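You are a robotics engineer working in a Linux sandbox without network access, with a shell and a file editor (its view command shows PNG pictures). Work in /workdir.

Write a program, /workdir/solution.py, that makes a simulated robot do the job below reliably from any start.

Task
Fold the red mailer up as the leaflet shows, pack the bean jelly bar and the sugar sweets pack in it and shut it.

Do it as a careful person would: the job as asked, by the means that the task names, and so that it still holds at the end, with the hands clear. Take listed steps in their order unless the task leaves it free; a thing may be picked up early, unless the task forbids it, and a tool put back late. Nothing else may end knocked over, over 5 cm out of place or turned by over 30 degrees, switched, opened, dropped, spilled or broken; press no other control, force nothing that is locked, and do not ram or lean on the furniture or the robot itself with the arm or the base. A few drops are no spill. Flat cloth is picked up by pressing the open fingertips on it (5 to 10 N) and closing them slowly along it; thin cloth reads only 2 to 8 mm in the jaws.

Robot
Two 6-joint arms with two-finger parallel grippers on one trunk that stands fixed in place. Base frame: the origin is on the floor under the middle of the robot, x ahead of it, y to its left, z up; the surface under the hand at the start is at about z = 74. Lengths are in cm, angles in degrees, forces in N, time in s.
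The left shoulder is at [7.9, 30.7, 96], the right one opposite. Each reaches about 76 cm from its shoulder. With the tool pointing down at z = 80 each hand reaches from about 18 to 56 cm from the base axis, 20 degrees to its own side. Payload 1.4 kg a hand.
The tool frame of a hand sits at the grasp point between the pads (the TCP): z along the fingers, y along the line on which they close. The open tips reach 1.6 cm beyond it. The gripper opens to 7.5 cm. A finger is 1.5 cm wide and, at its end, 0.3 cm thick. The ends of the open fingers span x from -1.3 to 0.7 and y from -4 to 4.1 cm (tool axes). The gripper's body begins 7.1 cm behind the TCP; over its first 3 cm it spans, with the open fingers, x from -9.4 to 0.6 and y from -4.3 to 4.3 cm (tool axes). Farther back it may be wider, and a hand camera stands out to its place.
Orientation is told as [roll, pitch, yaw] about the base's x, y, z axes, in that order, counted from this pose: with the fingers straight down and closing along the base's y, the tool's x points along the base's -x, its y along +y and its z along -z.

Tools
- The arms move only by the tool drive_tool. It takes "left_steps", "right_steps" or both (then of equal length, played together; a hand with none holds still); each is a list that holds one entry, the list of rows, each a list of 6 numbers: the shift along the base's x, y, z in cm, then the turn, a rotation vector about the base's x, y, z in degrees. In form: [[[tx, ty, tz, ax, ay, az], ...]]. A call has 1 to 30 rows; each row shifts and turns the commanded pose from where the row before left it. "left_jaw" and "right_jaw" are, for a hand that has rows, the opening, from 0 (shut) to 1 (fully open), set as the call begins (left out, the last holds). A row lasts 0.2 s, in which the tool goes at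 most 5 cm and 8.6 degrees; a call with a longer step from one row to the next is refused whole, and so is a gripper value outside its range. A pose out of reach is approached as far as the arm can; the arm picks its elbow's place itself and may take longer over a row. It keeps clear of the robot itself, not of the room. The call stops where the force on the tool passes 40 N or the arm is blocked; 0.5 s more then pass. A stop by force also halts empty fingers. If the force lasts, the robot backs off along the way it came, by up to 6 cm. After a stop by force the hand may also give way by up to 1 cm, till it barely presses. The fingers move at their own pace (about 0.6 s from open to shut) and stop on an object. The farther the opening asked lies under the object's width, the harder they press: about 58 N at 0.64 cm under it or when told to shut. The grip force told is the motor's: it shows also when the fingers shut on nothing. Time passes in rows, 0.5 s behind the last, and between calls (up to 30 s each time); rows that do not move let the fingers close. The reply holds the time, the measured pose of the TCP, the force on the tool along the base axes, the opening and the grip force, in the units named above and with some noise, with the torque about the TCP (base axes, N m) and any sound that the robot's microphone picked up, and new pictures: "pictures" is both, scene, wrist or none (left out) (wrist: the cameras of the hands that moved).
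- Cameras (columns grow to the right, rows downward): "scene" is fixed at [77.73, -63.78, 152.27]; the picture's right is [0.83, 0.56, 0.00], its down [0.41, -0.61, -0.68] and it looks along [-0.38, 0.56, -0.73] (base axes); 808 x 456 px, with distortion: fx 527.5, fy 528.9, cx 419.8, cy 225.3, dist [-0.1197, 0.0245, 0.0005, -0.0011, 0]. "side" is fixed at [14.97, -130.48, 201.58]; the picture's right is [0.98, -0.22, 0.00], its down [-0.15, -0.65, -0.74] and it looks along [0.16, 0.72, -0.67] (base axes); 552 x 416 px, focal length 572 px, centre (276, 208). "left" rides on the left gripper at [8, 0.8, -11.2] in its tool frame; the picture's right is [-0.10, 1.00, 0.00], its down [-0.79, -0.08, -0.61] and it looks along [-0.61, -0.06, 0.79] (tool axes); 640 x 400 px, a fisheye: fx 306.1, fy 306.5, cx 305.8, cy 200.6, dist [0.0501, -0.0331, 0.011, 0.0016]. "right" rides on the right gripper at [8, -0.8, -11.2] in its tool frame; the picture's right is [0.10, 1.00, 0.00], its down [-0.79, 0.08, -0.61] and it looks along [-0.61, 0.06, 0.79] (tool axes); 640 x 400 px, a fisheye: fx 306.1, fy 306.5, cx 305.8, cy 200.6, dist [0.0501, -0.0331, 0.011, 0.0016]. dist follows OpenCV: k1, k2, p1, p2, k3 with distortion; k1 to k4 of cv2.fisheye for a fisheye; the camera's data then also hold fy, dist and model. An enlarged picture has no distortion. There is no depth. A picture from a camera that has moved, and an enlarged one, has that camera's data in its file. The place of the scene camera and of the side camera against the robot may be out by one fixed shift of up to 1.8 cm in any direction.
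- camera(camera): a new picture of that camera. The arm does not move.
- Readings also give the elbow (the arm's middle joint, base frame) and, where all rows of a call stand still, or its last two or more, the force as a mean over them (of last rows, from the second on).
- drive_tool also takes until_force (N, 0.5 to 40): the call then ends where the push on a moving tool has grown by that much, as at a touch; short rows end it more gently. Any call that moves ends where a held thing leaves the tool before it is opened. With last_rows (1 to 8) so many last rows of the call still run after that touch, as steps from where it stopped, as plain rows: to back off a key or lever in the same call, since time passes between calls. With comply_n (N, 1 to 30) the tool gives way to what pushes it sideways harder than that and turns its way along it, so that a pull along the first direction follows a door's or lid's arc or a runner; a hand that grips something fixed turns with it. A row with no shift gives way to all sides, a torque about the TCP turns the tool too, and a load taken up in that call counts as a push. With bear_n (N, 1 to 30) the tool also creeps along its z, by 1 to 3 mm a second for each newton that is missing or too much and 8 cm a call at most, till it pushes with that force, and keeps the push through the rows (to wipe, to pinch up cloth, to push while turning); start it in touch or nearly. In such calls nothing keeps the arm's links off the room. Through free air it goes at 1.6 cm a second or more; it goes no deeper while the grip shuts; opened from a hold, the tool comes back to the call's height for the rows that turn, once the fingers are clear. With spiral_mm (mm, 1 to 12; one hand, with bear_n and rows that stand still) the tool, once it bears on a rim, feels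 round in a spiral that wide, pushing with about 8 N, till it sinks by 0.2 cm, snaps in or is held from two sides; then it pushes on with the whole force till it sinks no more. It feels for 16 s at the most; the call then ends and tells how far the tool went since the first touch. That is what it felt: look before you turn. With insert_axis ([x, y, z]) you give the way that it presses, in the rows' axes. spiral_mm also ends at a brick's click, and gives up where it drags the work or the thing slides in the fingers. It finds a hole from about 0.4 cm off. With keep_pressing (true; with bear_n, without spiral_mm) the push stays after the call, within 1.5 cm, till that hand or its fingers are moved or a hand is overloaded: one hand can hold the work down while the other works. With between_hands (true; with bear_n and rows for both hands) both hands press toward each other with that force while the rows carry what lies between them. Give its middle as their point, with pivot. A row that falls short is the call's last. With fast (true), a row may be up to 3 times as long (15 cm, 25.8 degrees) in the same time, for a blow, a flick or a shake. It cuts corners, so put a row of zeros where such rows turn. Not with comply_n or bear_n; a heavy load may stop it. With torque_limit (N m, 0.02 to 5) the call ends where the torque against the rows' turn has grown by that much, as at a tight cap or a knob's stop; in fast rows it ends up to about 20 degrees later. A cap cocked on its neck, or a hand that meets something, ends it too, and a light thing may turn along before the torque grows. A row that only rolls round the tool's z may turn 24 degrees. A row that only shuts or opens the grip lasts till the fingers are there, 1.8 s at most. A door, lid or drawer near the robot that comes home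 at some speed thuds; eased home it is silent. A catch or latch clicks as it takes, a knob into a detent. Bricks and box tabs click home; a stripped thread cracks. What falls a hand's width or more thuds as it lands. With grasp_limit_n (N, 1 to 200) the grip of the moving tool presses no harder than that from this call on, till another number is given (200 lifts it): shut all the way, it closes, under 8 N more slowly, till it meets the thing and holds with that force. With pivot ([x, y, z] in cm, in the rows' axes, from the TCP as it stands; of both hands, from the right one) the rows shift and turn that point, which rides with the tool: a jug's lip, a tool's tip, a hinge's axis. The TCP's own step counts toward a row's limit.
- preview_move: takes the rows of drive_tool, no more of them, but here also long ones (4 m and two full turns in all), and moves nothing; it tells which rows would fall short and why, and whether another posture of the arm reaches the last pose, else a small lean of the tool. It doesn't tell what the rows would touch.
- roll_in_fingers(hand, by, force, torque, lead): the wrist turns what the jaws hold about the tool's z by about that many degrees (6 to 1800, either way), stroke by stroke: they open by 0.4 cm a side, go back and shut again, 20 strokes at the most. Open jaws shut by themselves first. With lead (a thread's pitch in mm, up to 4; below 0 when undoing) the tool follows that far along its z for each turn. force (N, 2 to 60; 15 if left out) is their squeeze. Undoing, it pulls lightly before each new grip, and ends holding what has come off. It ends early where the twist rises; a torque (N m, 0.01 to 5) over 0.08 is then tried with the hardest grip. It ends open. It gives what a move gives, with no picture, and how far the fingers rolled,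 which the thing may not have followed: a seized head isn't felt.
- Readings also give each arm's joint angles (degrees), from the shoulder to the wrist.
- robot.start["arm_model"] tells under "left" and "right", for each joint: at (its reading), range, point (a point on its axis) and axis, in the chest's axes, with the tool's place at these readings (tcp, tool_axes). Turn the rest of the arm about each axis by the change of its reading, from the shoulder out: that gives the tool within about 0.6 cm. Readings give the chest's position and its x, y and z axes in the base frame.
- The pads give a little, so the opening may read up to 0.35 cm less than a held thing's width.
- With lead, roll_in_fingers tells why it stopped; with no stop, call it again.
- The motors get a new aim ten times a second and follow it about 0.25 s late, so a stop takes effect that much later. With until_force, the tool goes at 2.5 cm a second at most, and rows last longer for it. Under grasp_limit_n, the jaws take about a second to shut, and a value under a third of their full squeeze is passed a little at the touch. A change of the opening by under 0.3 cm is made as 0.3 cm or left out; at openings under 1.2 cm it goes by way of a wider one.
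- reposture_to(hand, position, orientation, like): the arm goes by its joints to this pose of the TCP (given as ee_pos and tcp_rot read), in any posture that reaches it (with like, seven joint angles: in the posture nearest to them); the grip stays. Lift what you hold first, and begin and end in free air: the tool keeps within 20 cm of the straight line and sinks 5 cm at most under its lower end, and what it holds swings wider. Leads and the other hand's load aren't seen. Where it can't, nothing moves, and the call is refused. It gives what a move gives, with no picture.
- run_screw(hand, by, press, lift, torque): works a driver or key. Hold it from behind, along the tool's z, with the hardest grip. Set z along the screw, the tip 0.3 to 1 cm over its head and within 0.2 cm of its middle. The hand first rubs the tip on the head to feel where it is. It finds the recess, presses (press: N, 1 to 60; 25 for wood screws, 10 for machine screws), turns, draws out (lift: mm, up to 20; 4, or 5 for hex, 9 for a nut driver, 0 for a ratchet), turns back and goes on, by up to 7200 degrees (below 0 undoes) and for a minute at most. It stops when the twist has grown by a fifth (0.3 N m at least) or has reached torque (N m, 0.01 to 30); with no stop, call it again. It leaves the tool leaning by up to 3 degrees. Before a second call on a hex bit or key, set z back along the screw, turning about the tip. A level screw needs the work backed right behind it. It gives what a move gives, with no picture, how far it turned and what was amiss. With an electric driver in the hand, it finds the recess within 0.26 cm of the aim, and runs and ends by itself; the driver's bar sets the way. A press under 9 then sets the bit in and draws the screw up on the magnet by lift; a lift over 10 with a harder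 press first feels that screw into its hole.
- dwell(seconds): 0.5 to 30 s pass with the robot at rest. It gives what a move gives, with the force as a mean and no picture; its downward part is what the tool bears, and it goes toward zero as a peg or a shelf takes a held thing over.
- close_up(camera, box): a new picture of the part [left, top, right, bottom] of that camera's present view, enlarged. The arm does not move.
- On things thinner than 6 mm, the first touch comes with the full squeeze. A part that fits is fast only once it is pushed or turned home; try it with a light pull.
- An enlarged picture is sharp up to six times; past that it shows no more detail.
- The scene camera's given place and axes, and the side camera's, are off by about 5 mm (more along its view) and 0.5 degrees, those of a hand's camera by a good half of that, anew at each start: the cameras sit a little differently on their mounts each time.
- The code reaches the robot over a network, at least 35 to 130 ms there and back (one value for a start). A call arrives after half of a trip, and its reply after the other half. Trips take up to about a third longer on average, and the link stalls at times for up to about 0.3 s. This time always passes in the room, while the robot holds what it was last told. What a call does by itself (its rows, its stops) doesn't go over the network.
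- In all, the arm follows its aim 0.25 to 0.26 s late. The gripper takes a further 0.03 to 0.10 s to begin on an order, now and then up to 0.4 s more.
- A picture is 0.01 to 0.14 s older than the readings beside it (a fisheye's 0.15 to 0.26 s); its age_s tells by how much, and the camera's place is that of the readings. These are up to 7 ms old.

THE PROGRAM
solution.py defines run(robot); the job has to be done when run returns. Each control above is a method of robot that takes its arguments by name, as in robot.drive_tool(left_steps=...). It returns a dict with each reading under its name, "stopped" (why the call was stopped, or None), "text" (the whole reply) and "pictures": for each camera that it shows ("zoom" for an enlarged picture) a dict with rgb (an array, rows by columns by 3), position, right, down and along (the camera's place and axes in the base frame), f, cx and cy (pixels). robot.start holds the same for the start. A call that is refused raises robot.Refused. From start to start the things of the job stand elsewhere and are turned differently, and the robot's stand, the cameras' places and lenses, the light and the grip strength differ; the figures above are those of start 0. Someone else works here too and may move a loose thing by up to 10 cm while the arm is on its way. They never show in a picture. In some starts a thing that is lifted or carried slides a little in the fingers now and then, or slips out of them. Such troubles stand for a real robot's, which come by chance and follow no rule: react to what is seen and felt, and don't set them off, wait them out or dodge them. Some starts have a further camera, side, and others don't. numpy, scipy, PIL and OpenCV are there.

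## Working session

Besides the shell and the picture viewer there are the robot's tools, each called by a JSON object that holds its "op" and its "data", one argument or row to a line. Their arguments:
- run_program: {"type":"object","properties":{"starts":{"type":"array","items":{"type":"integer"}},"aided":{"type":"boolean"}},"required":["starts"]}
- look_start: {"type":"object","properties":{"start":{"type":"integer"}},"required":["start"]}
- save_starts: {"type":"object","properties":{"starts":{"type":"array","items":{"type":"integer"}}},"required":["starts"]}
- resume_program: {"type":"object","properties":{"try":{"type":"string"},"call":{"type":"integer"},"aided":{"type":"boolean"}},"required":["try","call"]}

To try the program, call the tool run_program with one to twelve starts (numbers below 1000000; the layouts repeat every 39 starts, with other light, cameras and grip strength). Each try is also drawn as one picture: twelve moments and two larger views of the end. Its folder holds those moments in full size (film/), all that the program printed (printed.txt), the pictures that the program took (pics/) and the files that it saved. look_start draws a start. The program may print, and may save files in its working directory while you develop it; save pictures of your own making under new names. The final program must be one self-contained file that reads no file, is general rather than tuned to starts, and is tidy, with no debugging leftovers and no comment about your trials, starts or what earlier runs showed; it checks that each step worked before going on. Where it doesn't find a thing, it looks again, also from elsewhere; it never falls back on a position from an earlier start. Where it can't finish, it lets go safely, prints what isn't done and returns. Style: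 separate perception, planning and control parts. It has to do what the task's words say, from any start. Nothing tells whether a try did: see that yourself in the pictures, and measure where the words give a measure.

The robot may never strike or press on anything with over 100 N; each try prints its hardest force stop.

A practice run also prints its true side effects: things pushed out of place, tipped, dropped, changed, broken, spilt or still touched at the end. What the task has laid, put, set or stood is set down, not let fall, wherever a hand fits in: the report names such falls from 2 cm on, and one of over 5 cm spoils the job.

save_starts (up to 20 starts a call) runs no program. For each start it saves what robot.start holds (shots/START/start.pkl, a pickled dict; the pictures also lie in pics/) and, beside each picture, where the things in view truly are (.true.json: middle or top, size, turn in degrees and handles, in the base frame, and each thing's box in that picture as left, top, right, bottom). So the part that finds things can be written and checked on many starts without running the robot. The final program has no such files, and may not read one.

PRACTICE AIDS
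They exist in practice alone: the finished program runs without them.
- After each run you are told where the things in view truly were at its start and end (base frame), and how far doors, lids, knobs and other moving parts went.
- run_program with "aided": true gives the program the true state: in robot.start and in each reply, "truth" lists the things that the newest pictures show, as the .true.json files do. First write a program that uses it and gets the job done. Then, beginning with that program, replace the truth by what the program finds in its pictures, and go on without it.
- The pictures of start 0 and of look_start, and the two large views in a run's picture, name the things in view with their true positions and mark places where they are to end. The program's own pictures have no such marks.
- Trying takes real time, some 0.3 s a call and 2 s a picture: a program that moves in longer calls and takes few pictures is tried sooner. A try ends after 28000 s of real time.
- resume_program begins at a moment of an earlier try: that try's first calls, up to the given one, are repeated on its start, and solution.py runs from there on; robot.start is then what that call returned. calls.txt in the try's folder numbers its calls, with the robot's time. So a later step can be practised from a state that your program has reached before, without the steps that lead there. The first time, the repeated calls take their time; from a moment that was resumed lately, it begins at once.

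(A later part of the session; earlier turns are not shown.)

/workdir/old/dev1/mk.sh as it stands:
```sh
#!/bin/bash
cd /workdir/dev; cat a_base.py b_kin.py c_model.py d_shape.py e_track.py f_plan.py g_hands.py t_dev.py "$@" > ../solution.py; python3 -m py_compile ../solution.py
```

```bash
cd /workdir; ls runs/098_start1076 | head; ls runs/098_start1076/pics | tail -70 | tr '\n' ' '; head -3 runs/098_start1076/calls.txt | cut -c1-300; grep -n -i -e stop -e force runs/098_start1076/calls.txt | cut -c1-250 | head; tail -90 runs/098_start1076/calls.txt | cut -c1-130
```

```text
calls.txt
film
film.png
pics
printed.txt
solution.py
643_left.json 643_left.png 644_right.json 644_right.png 646_left.json 646_left.png 647_scene.json 647_scene.png 648_side.json 648_side.png 652_left.json 652_left.png 653_scene.json 653_scene.png 654_side.json 654_side.png 657_left.json 657_left.png 658_scene.json 658_scene.png 659_side.json 659_side.png 661_zoom.json 661_zoom.png 662_zoom.json 662_zoom.png 663_left.json 663_left.png 664_right.json 664_right.png 665_left.json 665_left.png 666_scene.json 666_scene.png 667_side.json 667_side.png 668_scene.json 668_scene.png 669_side.json 669_side.png 670_left.json 670_left.png 671_right.json 671_right.png 673_left.json 673_left.png 674_scene.json 674_scene.png 675_side.json 675_side.png 678_left.json 678_left.png 679_scene.json 679_scene.png 680_side.json 680_side.png 683_left.json 683_left.png 684_scene.json 684_scene.png 685_side.json 685_side.png 687_zoom.json 687_zoom.png 688_zoom.json 688_zoom.png 689_left.json 689_left.png 690_right.json 690_right.png 1 0.1 s camera
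2 0.3 s camera
3 0.4 s camera
551 1100.2 s drive_tool
552 1101.0 s drive_tool
553 1102.4 s drive_tool
554 1103.9 s drive_tool
555 1107.8 s drive_tool
556 1108.8 s drive_tool
557 1108.9 s close_up
558 1109.1 s close_up
559 1109.2 s camera
560 1109.4 s camera
561 1110.2 s camera
562 1111.2 s camera
563 1112.2 s camera
564 1113.2 s camera
565 1115.2 s camera
566 1117.4 s camera
567 1119.7 s camera
568 1124.5 s drive_tool
569 1124.7 s camera
570 1126.4 s camera
571 1128.2 s camera
572 1133.0 s drive_tool
573 1136.5 s drive_tool
574 1136.6 s camera
575 1138.4 s camera
576 1140.3 s camera
577 1145.9 s drive_tool
578 1148.5 s drive_tool
579 1149.6 s drive_tool
580 1149.7 s camera
581 1152.1 s camera
582 1154.4 s camera
583 1159.3 s drive_tool
584 1159.5 s close_up
585 1159.6 s close_up
586 1159.8 s camera
587 1159.9 s camera
588 1160.7 s camera
589 1161.8 s camera
590 1162.8 s camera
591 1163.8 s camera
592 1166.3 s camera
593 1168.8 s camera
594 1171.3 s camera
595 1176.7 s drive_tool
596 1176.8 s camera
597 1178.9 s camera
598 1181.1 s camera
599 1186.3 s drive_tool
600 1187.3 s drive_tool
601 1190.8 s drive_tool
602 1190.9 s camera
603 1193.5 s camera
604 1195.8 s camera
605 1201.5 s drive_tool
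606 1204.1 s drive_tool
607 1204.2 s camera
608 1206.5 s camera
609 1208.8 s camera
610 1213.7 s drive_tool
611 1213.8 s close_up
612 1214.0 s close_up
613 1214.1 s camera
614 1214.3 s camera
615 1215.1 s camera
616 1216.2 s camera
617 1217.2 s camera
618 1218.1 s camera
619 1220.3 s camera
620 1222.4 s camera
621 1224.5 s camera
622 1229.8 s drive_tool
623 1229.9 s camera
624 1232.2 s camera
625 1234.5 s camera
626 1239.7 s drive_tool
627 1243.2 s drive_tool
628 1243.3 s camera
629 1245.5 s camera
630 1247.9 s camera
631 1253.6 s drive_tool
632 1256.2 s drive_tool
633 1256.3 s camera
634 1258.7 s camera
635 1261.1 s camera
636 1266.0 s drive_tool
637 1266.2 s close_up
638 1266.3 s close_up
639 1266.5 s camera
640 1266.7 s camera
```

View /workdir/runs/098_start1076/film.png

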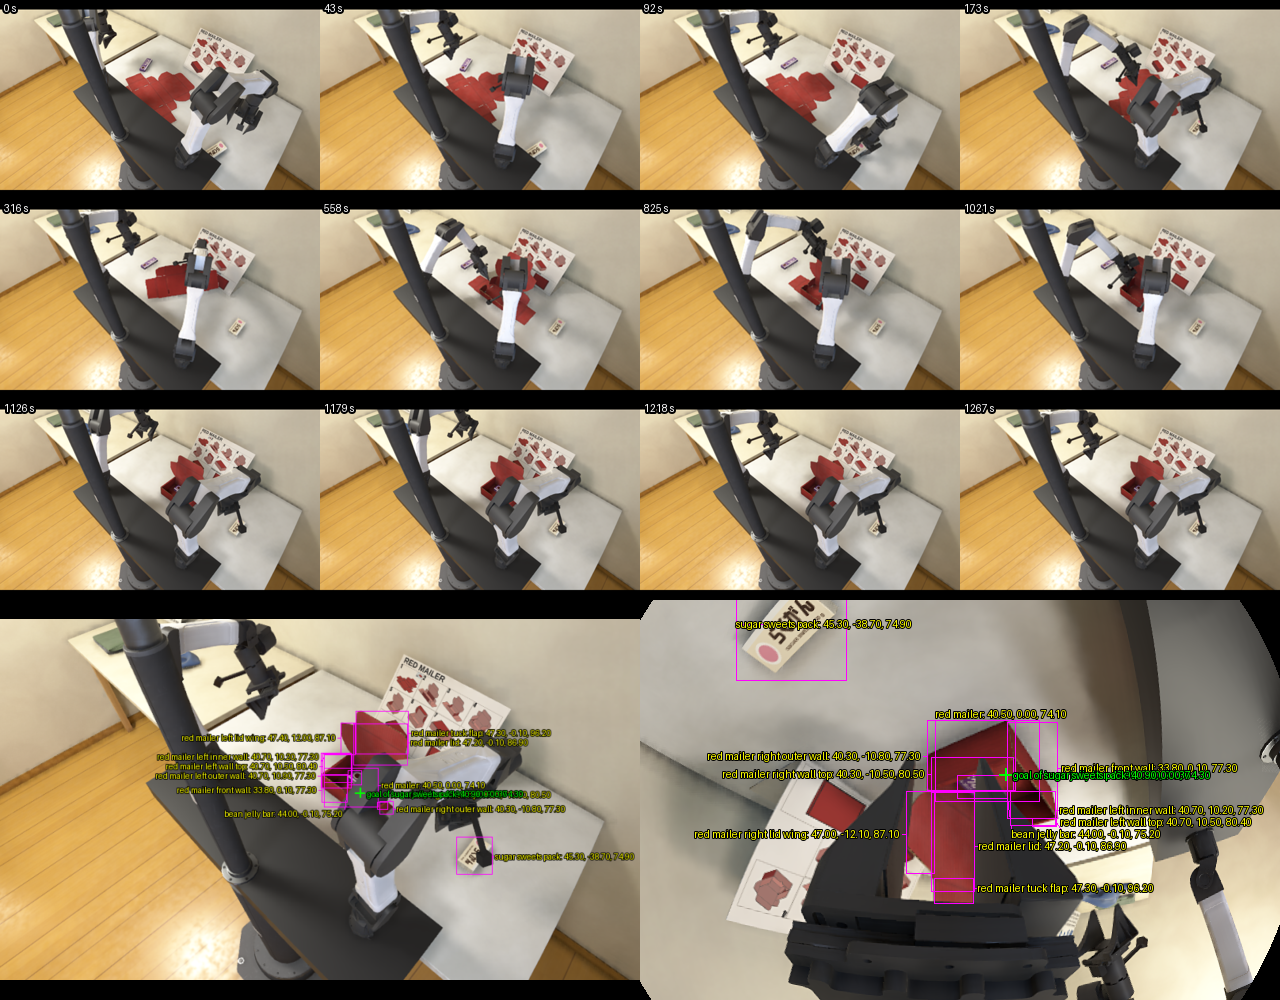

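```bash
cd /workdir; sed -n 520,560p runs/098_start1076/calls.txt | tr '\n' ';'; echo; ls runs/098_start1076/pics/*.png | xargs -n1 basename | awk -F_ '$1>=560 && $1<=650' | tr '\n' ' '; cat runs/098_start1076/pics/690_right.json; cat dev/mont.py
```

```text
520 1056.7 s drive_tool;521 1059.1 s drive_tool;522 1060.6 s drive_tool;523 1062.2 s drive_tool;524 1065.3 s drive_tool;525 1065.4 s close_up;526 1065.6 s close_up;527 1065.7 s camera;528 1065.8 s camera;529 1066.5 s camera;530 1070.2 s drive_tool;531 1071.3 s drive_tool;532 1071.4 s camera;533 1072.3 s camera;534 1074.8 s drive_tool;535 1074.9 s camera;536 1077.5 s drive_tool;537 1078.5 s drive_tool;538 1082.3 s drive_tool;539 1083.4 s drive_tool;540 1087.4 s drive_tool;541 1087.5 s close_up;542 1087.7 s close_up;543 1087.8 s camera;544 1088.0 s camera;545 1092.7 s drive_tool;546 1094.9 s drive_tool;547 1096.0 s drive_tool;548 1097.0 s drive_tool;549 1098.4 s drive_tool;550 1099.3 s drive_tool;551 1100.2 s drive_tool;552 1101.0 s drive_tool;553 1102.4 s drive_tool;554 1103.9 s drive_tool;555 1107.8 s drive_tool;556 1108.8 s drive_tool;557 1108.9 s close_up;558 1109.1 s close_up;559 1109.2 s camera;560 1109.4 s camera;
560_zoom.png 561_zoom.png 562_left.png 575_zoom.png 576_zoom.png 577_left.png 578_right.png 579_left.png 582_left.png 583_scene.png 585_left.png 591_zoom.png 592_zoom.png 593_left.png 594_right.png 607_zoom.png 608_zoom.png 609_left.png 610_right.png 611_left.png 612_scene.png 613_side.png 614_scene.png 615_side.png 616_left.png 617_right.png 619_left.png 620_scene.png 621_side.png 624_left.png 625_scene.png 626_side.png 630_left.png 631_scene.png 632_side.png 634_zoom.png 635_zoom.png 636_left.png 637_right.png 638_left.png 639_scene.png 640_side.png 641_scene.png 642_side.png 643_left.png 644_right.png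 646_left.png 647_scene.png 648_side.png {"position": [23.01, -40.92, 104.51], "right": [-0.7801, 0.6245, 0.0375], "down": [0.3421, 0.3757, 0.8613], "along": [0.5238, 0.6848, -0.5067], "f": 306.1, "cx": 305.8, "cy": 200.6, "fy": 306.5, "dist": [0.0501, -0.0331, 0.011, 0.0016], "model": "fisheye", "age_s": 0.213}import sys,glob
from PIL import Image,ImageDraw
# mont.py run pattern cols width [from to]
R=sys.argv[1]
if R=='last': R=sorted(glob.glob('/workdir/runs/*'))[-1]
fs=sorted(glob.glob(f'{R}/{sys.argv[2]}'));c=int(sys.argv[3]);w=int(sys.argv[4])
if len(sys.argv)>5: fs=fs[int(sys.argv[5]):int(sys.argv[6])]
ims=[Image.open(f).convert('RGB') for f in fs];h=max(int(i.height*w/i.width) for i in ims)
M=Image.new('RGB',(c*w,h*((len(ims)+c-1)//c)))
for k,(f,i) in enumerate(zip(fs,ims)):
    i=i.resize((w,int(i.height*w/i.width)),Image.LANCZOS);d=ImageDraw.Draw(i);n=f.split('/')[-1][:-4];d.rectangle((0,0,7*len(n)+4,13),fill='black');d.text((2,1),n,fill='yellow');M.paste(i,((k%c)*w,(k//c)*h))
M.save('/workdir/tmp/a.png')
```

```bash
cd /workdir && cmp solution.py tmp/sol098.py && echo same && wc solution.py && ls dev dev/bak | head -80 && cat dev/mk.sh
```

```text
same
  2368  13627 115856 solution.py
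dev:
a_base.py
b_kin.py
bak
c_model.py
d_shape.py
e_track.py
f_plan.py
g_hands.py
h_eyes.py
i_job.py
lib.py
mk.sh
mont.py
sub.py
v.sh
w.sh
z_hook.py

dev/bak:
094
098
#!/bin/bash
# mk.sh [final | "python lines"]
cd /workdir/dev; F="a_base.py b_kin.py c_model.py d_shape.py e_track.py f_plan.py g_hands.py h_eyes.py i_job.py"
if [ "$1" = final ]; then cat $F > ../solution.py; else cat $F z_hook.py > ../solution.py; echo "$1" >> ../solution.py; fi
python3 -m py_compile ../solution.py
```

```bash
cd /workdir && cat dev/i_job.py
```

```text
# ----------------------------------------------------------------------------
# The job: each step is tried until the pictures show that it has worked
# ----------------------------------------------------------------------------
RAISED = 38.0
UPRIGHT = {"back": 88.0, "lid": 4.0, "tuck": 0.0}
SPRUNG = {"outerR": 52.0, "rimR": 45.0, "innerR": 68.0}


class Crew:
    """What the steps share: coming to the work, holding it, leaving it and trying again."""

    def __init__(self, robot):
        self.estimate = Estimate()
        self.hands = Hands(robot, self.estimate)
        self.eyes = Eyes(robot, self.hands, self.estimate)
        self.holder, self.holding, self.way_out = None, None, None

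    @property
    def pose(self):
        return self.estimate.pose

    def angle(self, name, side="right"):
        return self.estimate.angles[named(side, name)]

    def expect(self, side, doubt, **angles):
        self.estimate.expect(doubt, **{named(side, name): angle for name, angle in angles.items()})

    def persist(self, what, act, done, tries=3):
        """Act, with the number of the try, until done."""
        for count in range(tries):
            if done():
                return
            try:
                act(count)
            except Mishap:
                self.back_off()
                self.estimate.loosen(np.r_[1.5, 1.5, 5.0, [12.0 * (name not in self.eyes.locked) for name in NAMES]])
                self.eyes.look(*SIDES)
        if not done():
            raise GiveUp(what)

    def travel(self, side, goal, gap=None):
        boxes = [(item.outline(pose).min(0), item.outline(pose).max(0) + item.size[2] * EZ)
                 for item, pose in self.eyes.places.items()]
        self.hands.travel(side, goal, gap, boxes)

    def is_parked(self, side):
        return np.linalg.norm(self.hands.miss(side, parked(side))) < 3.0

    def park(self, *sides):
        for side in sides:
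            if not self.is_parked(side):
                self.travel(side, parked(side))

    def come_to(self, side, gap, plan):
        """Go to the first goal of a plan, look, and follow the plan as it then stands."""
        for _ in range(3):
            self.travel(side, plan()[0], gap)
            self.eyes.look(side)
            if np.linalg.norm(self.hands.miss(side, plan()[0])) < 2.0:
                break
        self.hands.move({side: plan()}, 1.3, hold=1)
        self.hands.settle(side)
        if np.linalg.norm(self.hands.miss(side, plan()[-1])) > 1.3:
            raise Mishap("the hand is held up on its way in")

    def leave(self, side, gap=None, shift=None):
        """Let go, draw the hand back (or shift it in the mailer's frame) and park it."""
        here = Goal(self.hands.aim(side))
        self.hands.move({side: here})
        if gap:
            self.hands.open(side, gap)
        clear = here.raised(0.0 if gap else 0.7)
        away = clear.drawn_back(6.0) if shift is None else clear.shifted(Stage(self.pose, side).axes @ shift)
        ways = [away, clear.drawn_back(3.0).raised(3.0), clear.shifted((2.0, 0.0, 4.0))]
        self.hands.move({side: [clear, max(ways, key=lambda way: min(slack_of(self.estimate, side, [way]), 0.0))]}, 2.0)
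        self.park(side)

    def release(self):
        if self.holder:
            side, self.holder, self.holding = self.holder, None, None
            self.leave(side, **self.way_out)

    def free_hands(self):
        self.park(*(side for side in SIDES if side != self.holder))
        self.release()

    def back_off(self):
        """Get both hands clear, from wherever they were stopped."""
        for side in sorted(SIDES, key=lambda side: side == self.holder):
            for _ in range(3):
                if not self.is_parked(side):
                    with suppress(Mishap):
                        gap = self.hands.gap(side)
                        self.hands.ease(side)
                        self.leave(side, min(OPENING, gap + 2.0) if gap > 0.1 else None)
            with suppress(Mishap):
                self.park(side)
        self.holder = self.holding = None

    def begin_hold(self, side, how, **way_out):
        """Whether a hand has yet to take up a hold; if so, both hands are freed for it."""
        if self.holding == (side, how):
            return False
        self.free_hands()
        self.holder, self.holding, self.way_out = side, (side, how), way_out
        return True

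    def press(self, side, place, force=22.0, **way_out):
        if self.begin_hold(side, place, **way_out):
            self.come_to(side, 0.0, lambda: place(self.pose, side).raised(0.7).from_behind(5.0))
            goal = place(self.pose, side)
            self.hands.move({side: [goal, goal.giving(-force * EZ)]}, 0.8, hold=1)

    def grip_card(self, side, plan):
        self.come_to(side, 5.5, lambda: plan().from_behind(5.0))
        self.hands.grip(side, 58)
        if not 0.08 < self.hands.gap(side) < 0.6:
            raise Mishap("the card is not in the fingers")

    def fold(self, side, push, short, top, stand_off, stride, seconds):
        """Push a flap round to an angle and let it spring back; returns the angle that it had, by its name."""
        def goal(angle, load=0.0):
            return push.goal(self.pose, side, self.estimate.angles, angle, load)

        self.come_to(side, 0.0, lambda: goal(self.angle(push.hinge, side) - short).from_behind(stand_off))
        rest = self.angle(push.hinge, side)
        route = [goal(a, 0.02 + 0.8 * strain(a, rest)) for a in np.linspace(rest, top, 2 + int((top - rest) / stride))]
        self.hands.push(side, route + route[-1:], 3.0)
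        self.hands.dwell(seconds)
        end = max(set_after(top) + 6.0 * (seconds > 0), rest + 8.0)
        back = [goal(a, 0.6 * strain(a, end)) for a in np.linspace(top, end - 20.0, 7)[1:]]
        self.hands.move({side: back}, 1.5, hold=1)
        self.hands.move({side: Goal(self.hands.aim(side)).drawn_back(6.0)}, 2.0, hold=1)
        self.expect(side, 8.0, **{push.hinge: end})
        return {named(side, push.hinge): rest}


class Job(Crew):
    blank_place = BLANK_POSE

    # -- getting ready
    def survey(self):
        try:
            self.eyes.search(((16.0, 28.0), 180.0))
        except Mishap:
            self.park(*SIDES)
            self.eyes.search(((20.0, 36.0), 180.0))
        self.tune_arms(slice(0, 6))

    def tune_arms(self, views):
        self.park(*SIDES)
        for side in SIDES:
            for goal in tuning_views(side)[views]:
                self.hands.move({side: goal}, 4.0, by_joints=True, hold=2)
                self.eyes.tune(side)
            self.park(side)

    def locate(self, item):
        """Find an item near where it was, else anywhere, else from other places, else half hidden in the tray."""
        eyes, known = self.eyes, self.eyes.places.get(item)
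        if known is not None and eyes.find(item, (nearer_hand(known), *eyes.fixed), known[:2, 3], 12.0, 0.6):
            return
        if eyes.find(item, (*eyes.fixed, *SIDES)):
            return
        views = [view for pair in zip(*([(side, goal) for goal in lookouts(side)] for side in SIDES)) for view in pair]
        if known is not None:
            views.sort(key=lambda view: pose_error(view[1].pose, known)[0])
        for side, goal in views:
            self.travel(side, goal, OPENING)
            found = eyes.find(item, (side, *eyes.fixed))
            self.park(side)
            if found:
                return
        self.travel("left", lookouts("left")[-1], OPENING)
        found = eyes.find(item, ("left", *eyes.fixed), self.pose[:2, 3], 4.0, 0.52)
        self.park("left")
        if not found:
            raise GiveUp("find the " + item.name)

    def handy(self, item):
        pose = self.eyes.places[item]
        return best_grip(self.estimate, nearer_hand(pose), pose, PACKING_LEANS) is not None

    def take(self, item, to_pack):
        """Grip an item and lift it a little, after raking it nearer if need be; returns the hand and its lean."""
        side, places = nearer_hand(self.eyes.places[item]), self.eyes.places
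        for _ in range(6):
            seen = places[item]
            grip = best_grip(self.estimate, side, seen, PACKING_LEANS if to_pack else ALL_LEANS)
            if grip is None and to_pack:
                break
            grip = grip or best_grip(self.estimate, side, near_end(side, item, seen), ALL_LEANS)
            if grip is None:
                gap, route = rake_route(self.estimate, side, item, seen)
                self.travel(side, route[0], gap)
            else:
                self.travel(side, item_grip(grip[0], side, grip[1]).drawn_back(5.0), OPENING)
            self.locate(item)
            shift, turn = pose_error(places[item], seen)
            if shift > 1.5 or turn > 10.0:
                continue
            if grip is None:
                moved = places[item] @ inverse(seen)
                self.hands.move({side: [Goal(moved @ goal.pose, goal.force) for goal in route]}, 1.5, hold=1)
                self.locate(item)
                continue
            goal = item_grip(places[item] @ inverse(seen) @ grip[0], side, grip[1])
            self.hands.move({side: goal.from_behind(3.5)}, 1.5, hold=1)
            if self.hands.miss(side, goal)[2] < -0.6:
                raise Mishap("the hand is held up over the " + item.name)
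            self.hands.settle(side)
            self.hands.grip(side, 5, rows=6)
            self.hands.move({side: goal.raised(1.5)})
            self.check_held(side, item)
            return side, grip[1]
        raise Mishap("the " + item.name + " is not reached")

    def check_held(self, side, item):
        if abs(self.hands.gap(side) - item.size[1]) > 0.5:
            raise Mishap("the " + item.name + " is not in the fingers")

    def set_down(self, side, item, goal, gap):
        self.hands.settle(side)
        self.check_held(side, item)
        self.hands.move({side: goal.giving(-EZ)}, 0.5, hold=1)
        self.hands.open(side, gap)

    def set_aside(self, item):
        try:
            side, lean = self.take(item, False)
            spot = spot_aside(self.estimate, side, item, lean)
            goal = item_grip(spot, side, lean)
            self.hands.carry(side, goal.raised(1.5))
            self.set_down(side, item, goal, OPENING)
            self.eyes.places[item] = spot
            self.hands.move({side: goal.drawn_back(6.0)}, 2.0, hold=1)
        except Mishap:
            self.back_off()
        self.locate(item)
        self.park(*SIDES)

    def clear_table(self):
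        for item in (BAR, PACK):
            self.locate(item)
        for item in (BAR, PACK):
            self.persist("set the " + item.name + " aside", lambda _: self.set_aside(item),
                         lambda: self.handy(item) and not in_the_way(item, self.eyes.places[item], self.pose), 4)

    def drag(self, _=None):
        """One stroke with the fingertips of both hands on the flat blank."""
        def plan():
            stroke = drag_stroke(self.pose, self.blank_place)
            return stroke, {side: drag_route(self.estimate, side, *stroke) for side in SIDES}

        for _ in range(3):
            routes = plan()[1]
            self.hands.move({side: routes[side][0].raised(8.0) for side in SIDES}, 4.0, dict.fromkeys(SIDES, 0.0),
                            by_joints=True, hold=1)
            self.eyes.look(*SIDES)
            (centres, turns), routes = plan()
            if all(np.linalg.norm(self.hands.miss(side, routes[side][0].raised(8.0))) < 3.0 for side in SIDES):
                break
        self.hands.move({side: [routes[side][0].raised(z) for z in (6.0, 0.7)] for side in SIDES}, 2.0, hold=1)
        self.hands.settle(*SIDES)
        self.hands.move(routes, 1.2, hold=2)
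        ends = {side: Goal(self.hands.pose(side)) for side in SIDES}
        self.hands.move({side: [end.giving(-DRAG_FORCE * EZ), end, end.raised(8.0)] for side, end in ends.items()},
                        2.0, hold=1)
        turn = turns[-1] - turns[0]
        turned = turn_about(centres[0], EZ * (turn - np.clip(0.5 * turn, -DRAG_PLAY, DRAG_PLAY)))
        self.estimate.expect_at(frame(None, centres[-1] - centres[0]) @ turned @ self.pose, 1.5, 6.0)
        self.eyes.look(*SIDES)

    def line_up(self):
        if not lined_up(self.pose, self.blank_place):
            self.free_hands()
            self.persist("turn the blank", self.drag, lambda: lined_up(self.pose, self.blank_place), 16)
            self.tune_arms(slice(1, 5))
        for _ in range(2):
            if nearer_beam(self.pose, self.blank_place) > 0.5:
                self.free_hands()
                self.drag()

    # -- front and back walls
    def front_edge_height(self):
        return apply(self.estimate.frames()["front"], (0.0, -LID_Y, 0.0))[2] - TABLE

    def raise_floor(self, count):
        """With the back wall held down, take the floor up by the front edge and bend it far over."""
        side, hands = "right", self.hands
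        if self.angle("floor") < 12.0:
            self.line_up()
        self.press("left", hold_on_back_wall, shift=(5.0, 5.0, 2.6))
        self.eyes.locked.discard("floor")
        if self.front_edge_height() < 1.1 + 0.3 * count:
            squeeze = min(6.8 + 0.7 * count, 8.5)
            self.come_to(side, OPENING,
                         lambda: [floor_flap(self.pose, side).catch(squeeze, 8.0)[0].raised(z) for z in (9.0, 0.7)])
            flap = floor_flap(self.pose, side)
            hands.move({side: flap.catch(squeeze, 8.0)}, 0.5, hold=1)
            hands.move({side: flap.lift(squeeze, 8.0, 33.0)}, 0.8, hold=1)
            hands.move({side: [flap.goal(24.0, 8.0, inward=4.0), flap.goal(16.0, 8.0, short=2.5)]}, hold=1)
            self.expect(side, 3.0, floor=4.0)
            self.expect(side, 7.0, front=6.0)
        self.come_to(side, OPENING, lambda: floor_flap(self.pose, side, self.angle("front")).wedge()[:2])
        if self.front_edge_height() < 1.1:
            return
        flap = floor_flap(self.pose, side, self.angle("front") + 8.0)
        hands.move({side: flap.wedge()[2:]}, 0.8, hold=1)
        rise = [flap.leaned_on(a, min(1.0, a / 20.0)) for a in np.linspace(10.0, 120.0, 12)]
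        hands.move({side: rise[:4]}, 1.2, hold=1)
        if hands.miss(side, rise[3]) @ unit(rise[3].force) > 1.3:
            hands.move({side: [rise[1], rise[0], flap.wedge()[1]]}, 1.2)
            self.blank_place = nudged(self.blank_place, 1.2 - nearer_beam(self.pose, self.blank_place), 0.0, 0.0)
            raise Mishap("the side flap catches under the beam")
        self.expect(side, 25.0, floor=60.0)
        hands.move({side: rise[4:]}, 1.2, hold=2)
        self.expect(side, 25.0, floor=120.0)
        self.release()
        hands.move({side: [flap.leaned_on(a) for a in (126.0, 132.0)]}, 1.2, hold=4)
        hands.dwell(60)
        hands.move({side: [flap.leaned_on(a, strain(a, 90.0)) for a in np.arange(125.0, 70.0, -10.0)]}, 1.5, hold=1)
        self.expect(side, 8.0, floor=78.0)
< truncated lines 327-442 >
...ose, side, a, rim, load) for a, load in ((75.0, 0.6), (55.0, 0.2), (35.0, 0.0))]
        hands.move({side: down + [down[-1].drawn_back(9.0)]}, 1.5, hold=1)
        self.expect(side, 7.0, outerR=46.0, rimR=rim + 2.0)
        self.eyes.look(side, **{named(side, "outerR"): 0.0})

    def hold_walls_upright(self, side):
        """Stand the front wall up; then keep the back wall up by its lid, and bear down through both."""
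        if self.holding != (side, hold_on_lid):
            self.hold_floor(side)
            self.straighten(OTHER[side], "front")
            if self.angle("back") < 73.0:
                self.straighten(OTHER[side], "back")
        if self.begin_hold(side, hold_on_lid, gap=3.5):
            self.grip_card(side, lambda: hold_on_lid(self.pose, side, self.estimate.angles))
        goal = hold_on_lid(self.pose, side, self.estimate.angles, **UPRIGHT)
        self.hands.steer(side, [goal.giving(-down * EZ) for down in (2.0, 12.0, 12.0, 12.0)], 3.0)
        self.expect(side, 2.0, **UPRIGHT)

    def hold_side_wall(self, side):
        if self.begin_hold(side, straddle, gap=3.0, shift=(0.0, -3.5, 7.0)):
            self.come_to(side, 3.0, lambda: [*straddle(self.pose, side, 8.0).from_behind(3.0),
                                             straddle(self.pose, side, 2.5)])
            self.hands.grip(side, 58)
            self.hands.move({side: straddle(self.pose, side, 2.5, down=20.0)}, 0.6, hold=1)

    def side_folds(self, side):
        return [self.angle(name, side) for name in ("outerR", "rimR", "innerR")]

    def roll_side(self, side):
        """Stand a raised side up and bend its inner wall over the ears."""
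        def routes():
            if self.angle("outerR", side) < RAISED - 3.0:
                raise Mishap("the side has sunk")
            return rolling_routes(self.pose, side, *self.side_folds(side))

        self.come_to(side, OPENING, lambda: routes()[0][0].from_behind(4.0))
        up, over = routes()
        self.expect(side, 15.0, outerR=52.0, rimR=45.0, innerR=20.0)
        self.hands.move({side: up[1:]}, 0.8, hold=1)
        for goal, gap in over:
            self.hands.move({side: goal}, 0.8 if gap == OPENING else 0.55, {side: gap}, hold=1)

    def double_side(self, side):
        """Come down astride the side, which turns its inner wall in, and squeeze the two walls together."""
        hands = self.hands
        for z, down in ((4.4, 5.0), (3.2, 4.0), (1.5, 2.0), (0.55, 0.0)):
            goal = straddle(self.pose, side, z, 3.4, down)
            hands.move({side: goal}, 0.6, {side: 3.4}, hold=1)
            if hands.miss(side, goal)[2] < -1.5:
                raise Mishap("the inner wall does not go over")
        self.expect(side, 12.0, **SPRUNG)
        hands.move({side: straddle(self.pose, side, 0.55, 2.0)}, 0.3, {side: 0.0}, hold=2, grasp_limit_n=35)
        hands.move({side: straddle(self.pose, side, 0.55)}, 0.5, hold=1)
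        if not 0.55 < hands.gap(side) < 1.5:
            raise Mishap("the wall is not doubled")

    def seat_tabs(self, side, clicked):
        """Draw the inner wall down with the pads till its tabs click, then press on the wall's top."""
        hands, pose = self.hands, self.pose
        for squeeze in (16, 12, 20):
            if not clicked():
                hands.open(side, 1.8)
                hands.move({side: straddle(pose, side, 3.5)}, hold=1)
                hands.grip(side, squeeze)
                hands.move({side: straddle(pose, side, 2.5, down=27.0)}, 0.6, hold=2)
                hands.ease(side)
        hands.open(side, 2.2)
        hands.move({side: [straddle(pose, side, 3.0), straddle(pose, side, 7.8)]}, 1.5)
        self.expect(side, 1.0, front_earR=90.0, back_earR=90.0)
        if clicked():
            self.expect(side, 1.0, outerR=89.6, rimR=81.0, innerR=99.0)
            self.eyes.look(side)
        else:
            self.expect(side, 6.0, outerR=88.0, rimR=68.0, innerR=95.0)
            self.eyes.look(side, **{named(side, name): angle for name, angle in SPRUNG.items()})
        pose = self.pose
        if clicked() or self.angle("outerR", side) > 84.0:
            hands.move({side: straddle(pose, side, 7.5, 1.5)}, jaws={side: 0.0}, hold=4)
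            hands.settle(side)
            hands.move({side: straddle(pose, side, 6.55, 1.5, 19.0 if clicked() else 26.0)}, 0.6, hold=2)
            hands.move({side: straddle(pose, side, 6.55, 1.5)})
        hands.move({side: straddle(pose, side, 8.0).from_behind(6.0)[::-1]}, 1.5, hold=1)

    def fold_side(self, side, first, clicked):
        self.persist(f"raise the {side} side", lambda count: self.lift_side(side, count),
                     lambda: self.angle("outerR", side) > RAISED, 4)
        if first:
            self.hold_walls_upright(OTHER[side])
        else:
            self.hold_side_wall(OTHER[side])
        if self.angle("outerR", side) > 78.0:
            self.come_to(side, 3.4, lambda: straddle(self.pose, side, 8.0, 3.4).from_behind(3.0))
        else:
            self.roll_side(side)
        self.double_side(side)
        self.seat_tabs(side, clicked)

    def lock_side(self, side, first):
        def clicked():
            return self.hands.clicks > clicks

        clicks = self.hands.clicks
        self.persist(f"lock the {side} side", lambda _: self.fold_side(side, first, clicked), clicked, 4)
        self.expect(side, 0.3, outerR=89.6, rimR=87.0, innerR=93.0, front_earR=89.6, back_earR=89.6)
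        self.expect(side, 2.0 if first else 0.5, front=89.0, back=89.0)
        self.eyes.locked |= {named(side, name + "R") for name in ("outer", "rim", "inner")}

    def fold_sides(self):
        self.lock_side("right", True)
        self.lock_side("left", False)
        self.eyes.locked |= {"front", "back"}
        self.free_hands()
        self.eyes.look(*SIDES)

    # -- packing
    def packed(self, item):
        corners = apply(inverse(self.pose), item.outline(self.eyes.places[item]))
        return bool(np.all(np.abs(corners[:, :2]) < (HALF_WIDTH, HALF_DEPTH + 0.8)))

    def carry_in(self, side, route):
        """Carry an item into the tray; if that goes wrong, take it back down to the table before letting go."""
        try:
            self.hands.move({side: route[:4]}, 2.0, hold=1)
            self.hands.move({side: route[4:]}, 1.2, hold=1)
        except Mishap:
            here = Goal(self.hands.aim(side))
            above = here.raised(route[1].pose[2, 3] - here.pose[2, 3])
            self.hands.move({side: [above, route[1], route[0].raised(-1.2)]}, 2.0, hold=1)
            raise

    def lay_in(self, item):
        self.recentre()
        self.locate(item)
        if self.packed(item):
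            return
        if not self.handy(item):
            self.set_aside(item)
        side, lean = self.take(item, True)
        self.hands.carry(side, packing_route(self.pose, side, item, lean)[0])
        self.eyes.look(*SIDES)
        self.check_held(side, item)
        route, bed = packing_route(self.pose, side, item, lean), bed_in_tray(self.pose, item)
        self.carry_in(side, route)
        self.estimate.filled = True
        self.set_down(side, item, item_grip(bed, side, lean), item.size[1] + 0.7)
        self.hands.move({side: [route[3], route[2]]}, 1.2, hold=1)
        self.eyes.places[item] = flat_pose(*bed[:2, 3], TABLE, heading(bed[:3, 0]))
        self.eyes.find(item, (side,), bed[:2, 3], 3.0)
        self.park(side)
        self.eyes.look(side)

    def pack(self):
        for item in (BAR, PACK):
            self.persist("lay the " + item.name + " in", lambda _: self.lay_in(item), lambda: self.packed(item), 4)

    # -- wings and tuck flap
    def hold_tuck(self, side, down):
        if self.begin_hold(side, tuck_grip, gap=3.5):
            self.grip_card(side, lambda: tuck_grip(self.pose, side, self.estimate.angles))
            goal = tuck_grip(self.pose, side, self.estimate.angles).giving(-down * EZ, point=GRASP)
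            self.hands.move({side: goal}, 0.6, hold=1)

    def fold_wing(self, side, count):
        self.recentre()
        self.hold_tuck(OTHER[side], 16.0 if side == "right" else 12.0)
        self.eyes.look(side, **self.fold(side, WING_PUSH, 15.0, 165.0, 3.5, 13.0, 30 * count))

    def bend_tuck(self, _):
        """Turn the mailer by its tuck flap to where both hands reach it well, and bend the flap."""
        side, hands = "right", self.hands
        self.park("left")
        self.hold_tuck(side, 12.0)
        angles, lid = self.estimate.angles, self.angle("lid")

        def goal(share, tuck):
            load = strain(tuck, 0.0)
            return tuck_grip(blend(self.pose, SHUTTING_POSE, share), side, angles, load,
                             tuck=max(tuck, angles["tuck"]), lid=lid + (14.0 - lid) * load)

        hands.move({side: [goal(s, 12.0 * s) for s in (0.0, 0.25, 0.5, 0.75, 1.0)]}, 1.2, hold=1)
        self.estimate.expect_at(SHUTTING_POSE, 1.2, 3.0)
        hands.move({side: [goal(1.0, a) for a in np.linspace(20.0, 66.0, 6)]}, 1.2, hold=3)
        hands.move({side: [tuck_grip(SHUTTING_POSE, side, angles, strain(a, 35.0), lid=11.0, tuck=a)
                           for a in (55.0, 45.0, 35.0)]}, 1.2, hold=1)
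        self.expect(side, 7.0, lid=10.0, tuck=30.0)
        self.release()
        self.eyes.look(*SIDES)

    def bend_lid_flaps(self):
        for side in ("right", "left"):
            self.persist(f"bend the {side} wing", lambda count: self.fold_wing(side, count),
                         lambda: self.angle("wingR", side) > 80.0)
        self.persist("bend the tuck flap", self.bend_tuck, lambda: self.angle("tuck") > 19.0)

    # -- shutting
    def lower_lid(self, _):
        """Draw the lid down once, so that its wings enter and it stays half shut."""
        side, hands = "right", self.hands

        def goal(lid, more, load):
            return on_tuck_face(self.pose, side, self.estimate.angles, lid, self.angle("tuck") + more, load)

        self.free_hands()
        self.come_to(side, 0.0, lambda: goal(self.angle("lid"), -14.0, 0.0).from_behind(4.0))
        start = self.angle("lid")
        for lid, more, load in ((start + 3.0, 8.0, 0.3), (25.0, 18.0, 0.9), (45.0, 18.0, 1.0), (62.0, 15.0, 1.0),
                                (80.0, 12.0, 1.0)):
            hands.move({side: goal(max(lid, start), more, load)}, hold=2)
        back = [goal(65.0, 8.0, 0.6), goal(50.0, 2.0, 0.1), goal(40.0, -14.0, 0.0)]
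        hands.move({side: back + [back[-1].drawn_back(5.0)]}, 1.2)
        self.expect(side, 9.0, lid=42.0)
        self.expect(side, 5.0, tuck=self.angle("tuck"), wingL=92.0, wingR=92.0)
        self.park(side)
        self.eyes.look(*SIDES)

    def back_up(self, side):
        if self.begin_hold(side, hold_behind, shift=(5.0, 4.0, 6.0)):
            def plan():
                goal, behind = hold_behind(self.pose, side).raised(0.7), self.pose[:3, 1]
                return [goal.shifted(1.5 * behind).drawn_back(7.0), goal.shifted(0.6 * behind)]

            self.come_to(side, 0.0, plan)
            goal = hold_behind(self.pose, side)
            self.hands.move({side: [goal.raised(0.4), goal.giving(-3.0 * EZ), goal.giving(-16.0 * EZ)]}, 0.7, hold=1)

    def crease_tuck(self, _):
        """Bend the tuck flap past square, with the other hand as a stop behind the mailer."""
        side = "right"

        def goal(lower, tuck, load):
            return on_tuck_edge(self.pose, side, self.estimate.angles, self.angle("lid") - lower, tuck, load)

        def near():
            start, out = goal(0.0, self.angle("tuck"), 0.0), -self.pose[:3, 1]
            return [start.shifted(2.0 * out + 3.0 * EZ), start.shifted(1.5 * out)]

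        self.back_up("left")
        self.come_to(side, 0.0, near)
        rest = self.angle("tuck")
        self.hands.move({side: goal(0.0, rest, 0.0)}, 0.8)
        self.hands.steer(side, [goal(lower, a, strain(a, rest)) for lower, a in (
            (2.0, 50.0), (4.0, 65.0), (5.0, 80.0), (5.0, 95.0), (4.0, 106.0), (4.0, 106.0))], 4.0)
        route = [goal(4.0, a, strain(a, 58.0)) for a in (90.0, 75.0, 58.0)]
        self.hands.move({side: route + [route[-1].shifted(EZ - 3.0 * self.pose[:3, 1])]}, 1.2, hold=1)
        self.expect(side, 7.0, lid=self.angle("lid"), tuck=58.0)
        self.eyes.look(side)

    def tuck_in(self, _):
        """Hold the tuck flap in while the lid comes down, so that it enters behind the front wall; press home."""
        side, hands = "right", self.hands

        def pinch(lid, tuck):
            return pinch_tuck(self.pose, side, self.estimate.angles, lid, tuck, strain(tuck, self.angle("tuck")))

        if self.angle("lid") < 66.0:
            self.back_up("left")
            self.come_to(side, PINCH, lambda: pinch(self.angle("lid"), self.angle("tuck") - 14.0).from_behind(3.0))
            lid, tuck = self.angle("lid"), self.angle("tuck")
            hands.steer(side, [pinch(max(a, lid), max(b, tuck)) for a, b in (
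                (lid + 3.0, tuck + 3.0), (50.0, 75.0), (55.0, 92.0), (58.0, 107.0), (58.0, 107.0), (64.0, 107.0),
                (70.0, 104.0))], 4.0)
            upper = apply(inverse(self.estimate.frames(lid=70.0)["lid"]) @ hands.pose(side), TIP - EY * PINCH / 2)
            y = float(np.clip(upper[1], TUCK_Y - 4.2, TUCK_Y - 2.5))
        else:
            y = TUCK_Y - 3.0
            self.come_to(side, PINCH, lambda: on_lid(self.pose, side, self.estimate.angles, self.angle("lid") - 5.0,
                                                     y, 0.0).from_behind(3.0))
        hands.steer(side, [on_lid(self.pose, side, self.estimate.angles, lid, y, down) for lid, down in (
            (74.0, 7.0), (79.0, 7.0), (84.0, 8.0), (90.0, 8.0), (91.0, 11.0))], 4.0)
        self.hands.move({side: hands.ease(side).drawn_back(8.0)})
        self.expect(side, 5.0, lid=90.0, tuck=89.0, wingL=90.0, wingR=90.0)
        self.free_hands()
        self.eyes.look(*SIDES, lid=52.0, tuck=62.0)

    def shut(self):
        self.persist("bring the lid down", self.lower_lid, lambda: self.angle("lid") > 32.0)
        self.persist("crease the tuck flap", self.crease_tuck, lambda: self.angle("tuck") > 47.0)
        self.persist("tuck the lid in", self.tuck_in, lambda: self.angle("lid") > 86.0, 4)


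def run(robot):
    job = Job(robot)
    steps = [("find the mailer", job.survey), ("make room for it", job.clear_table),
             ("fold the front and back walls up", job.fold_walls), ("fold the ears in", job.fold_ears),
             ("fold the side walls", job.fold_sides), ("pack the sweets", job.pack),
             ("bend the wings and the tuck flap", job.bend_lid_flaps), ("shut the lid", job.shut)]
    for number, (_, step) in enumerate(steps):
        try:
            step()
        except (GiveUp, Mishap, robot.Refused) as trouble:
            print(f"Stopped ({trouble}). Not done: " + ", ".join(what for what, _ in steps[number:]) + ".")
            job.back_off()
            return
    print("The mailer is folded, packed and shut.")
```

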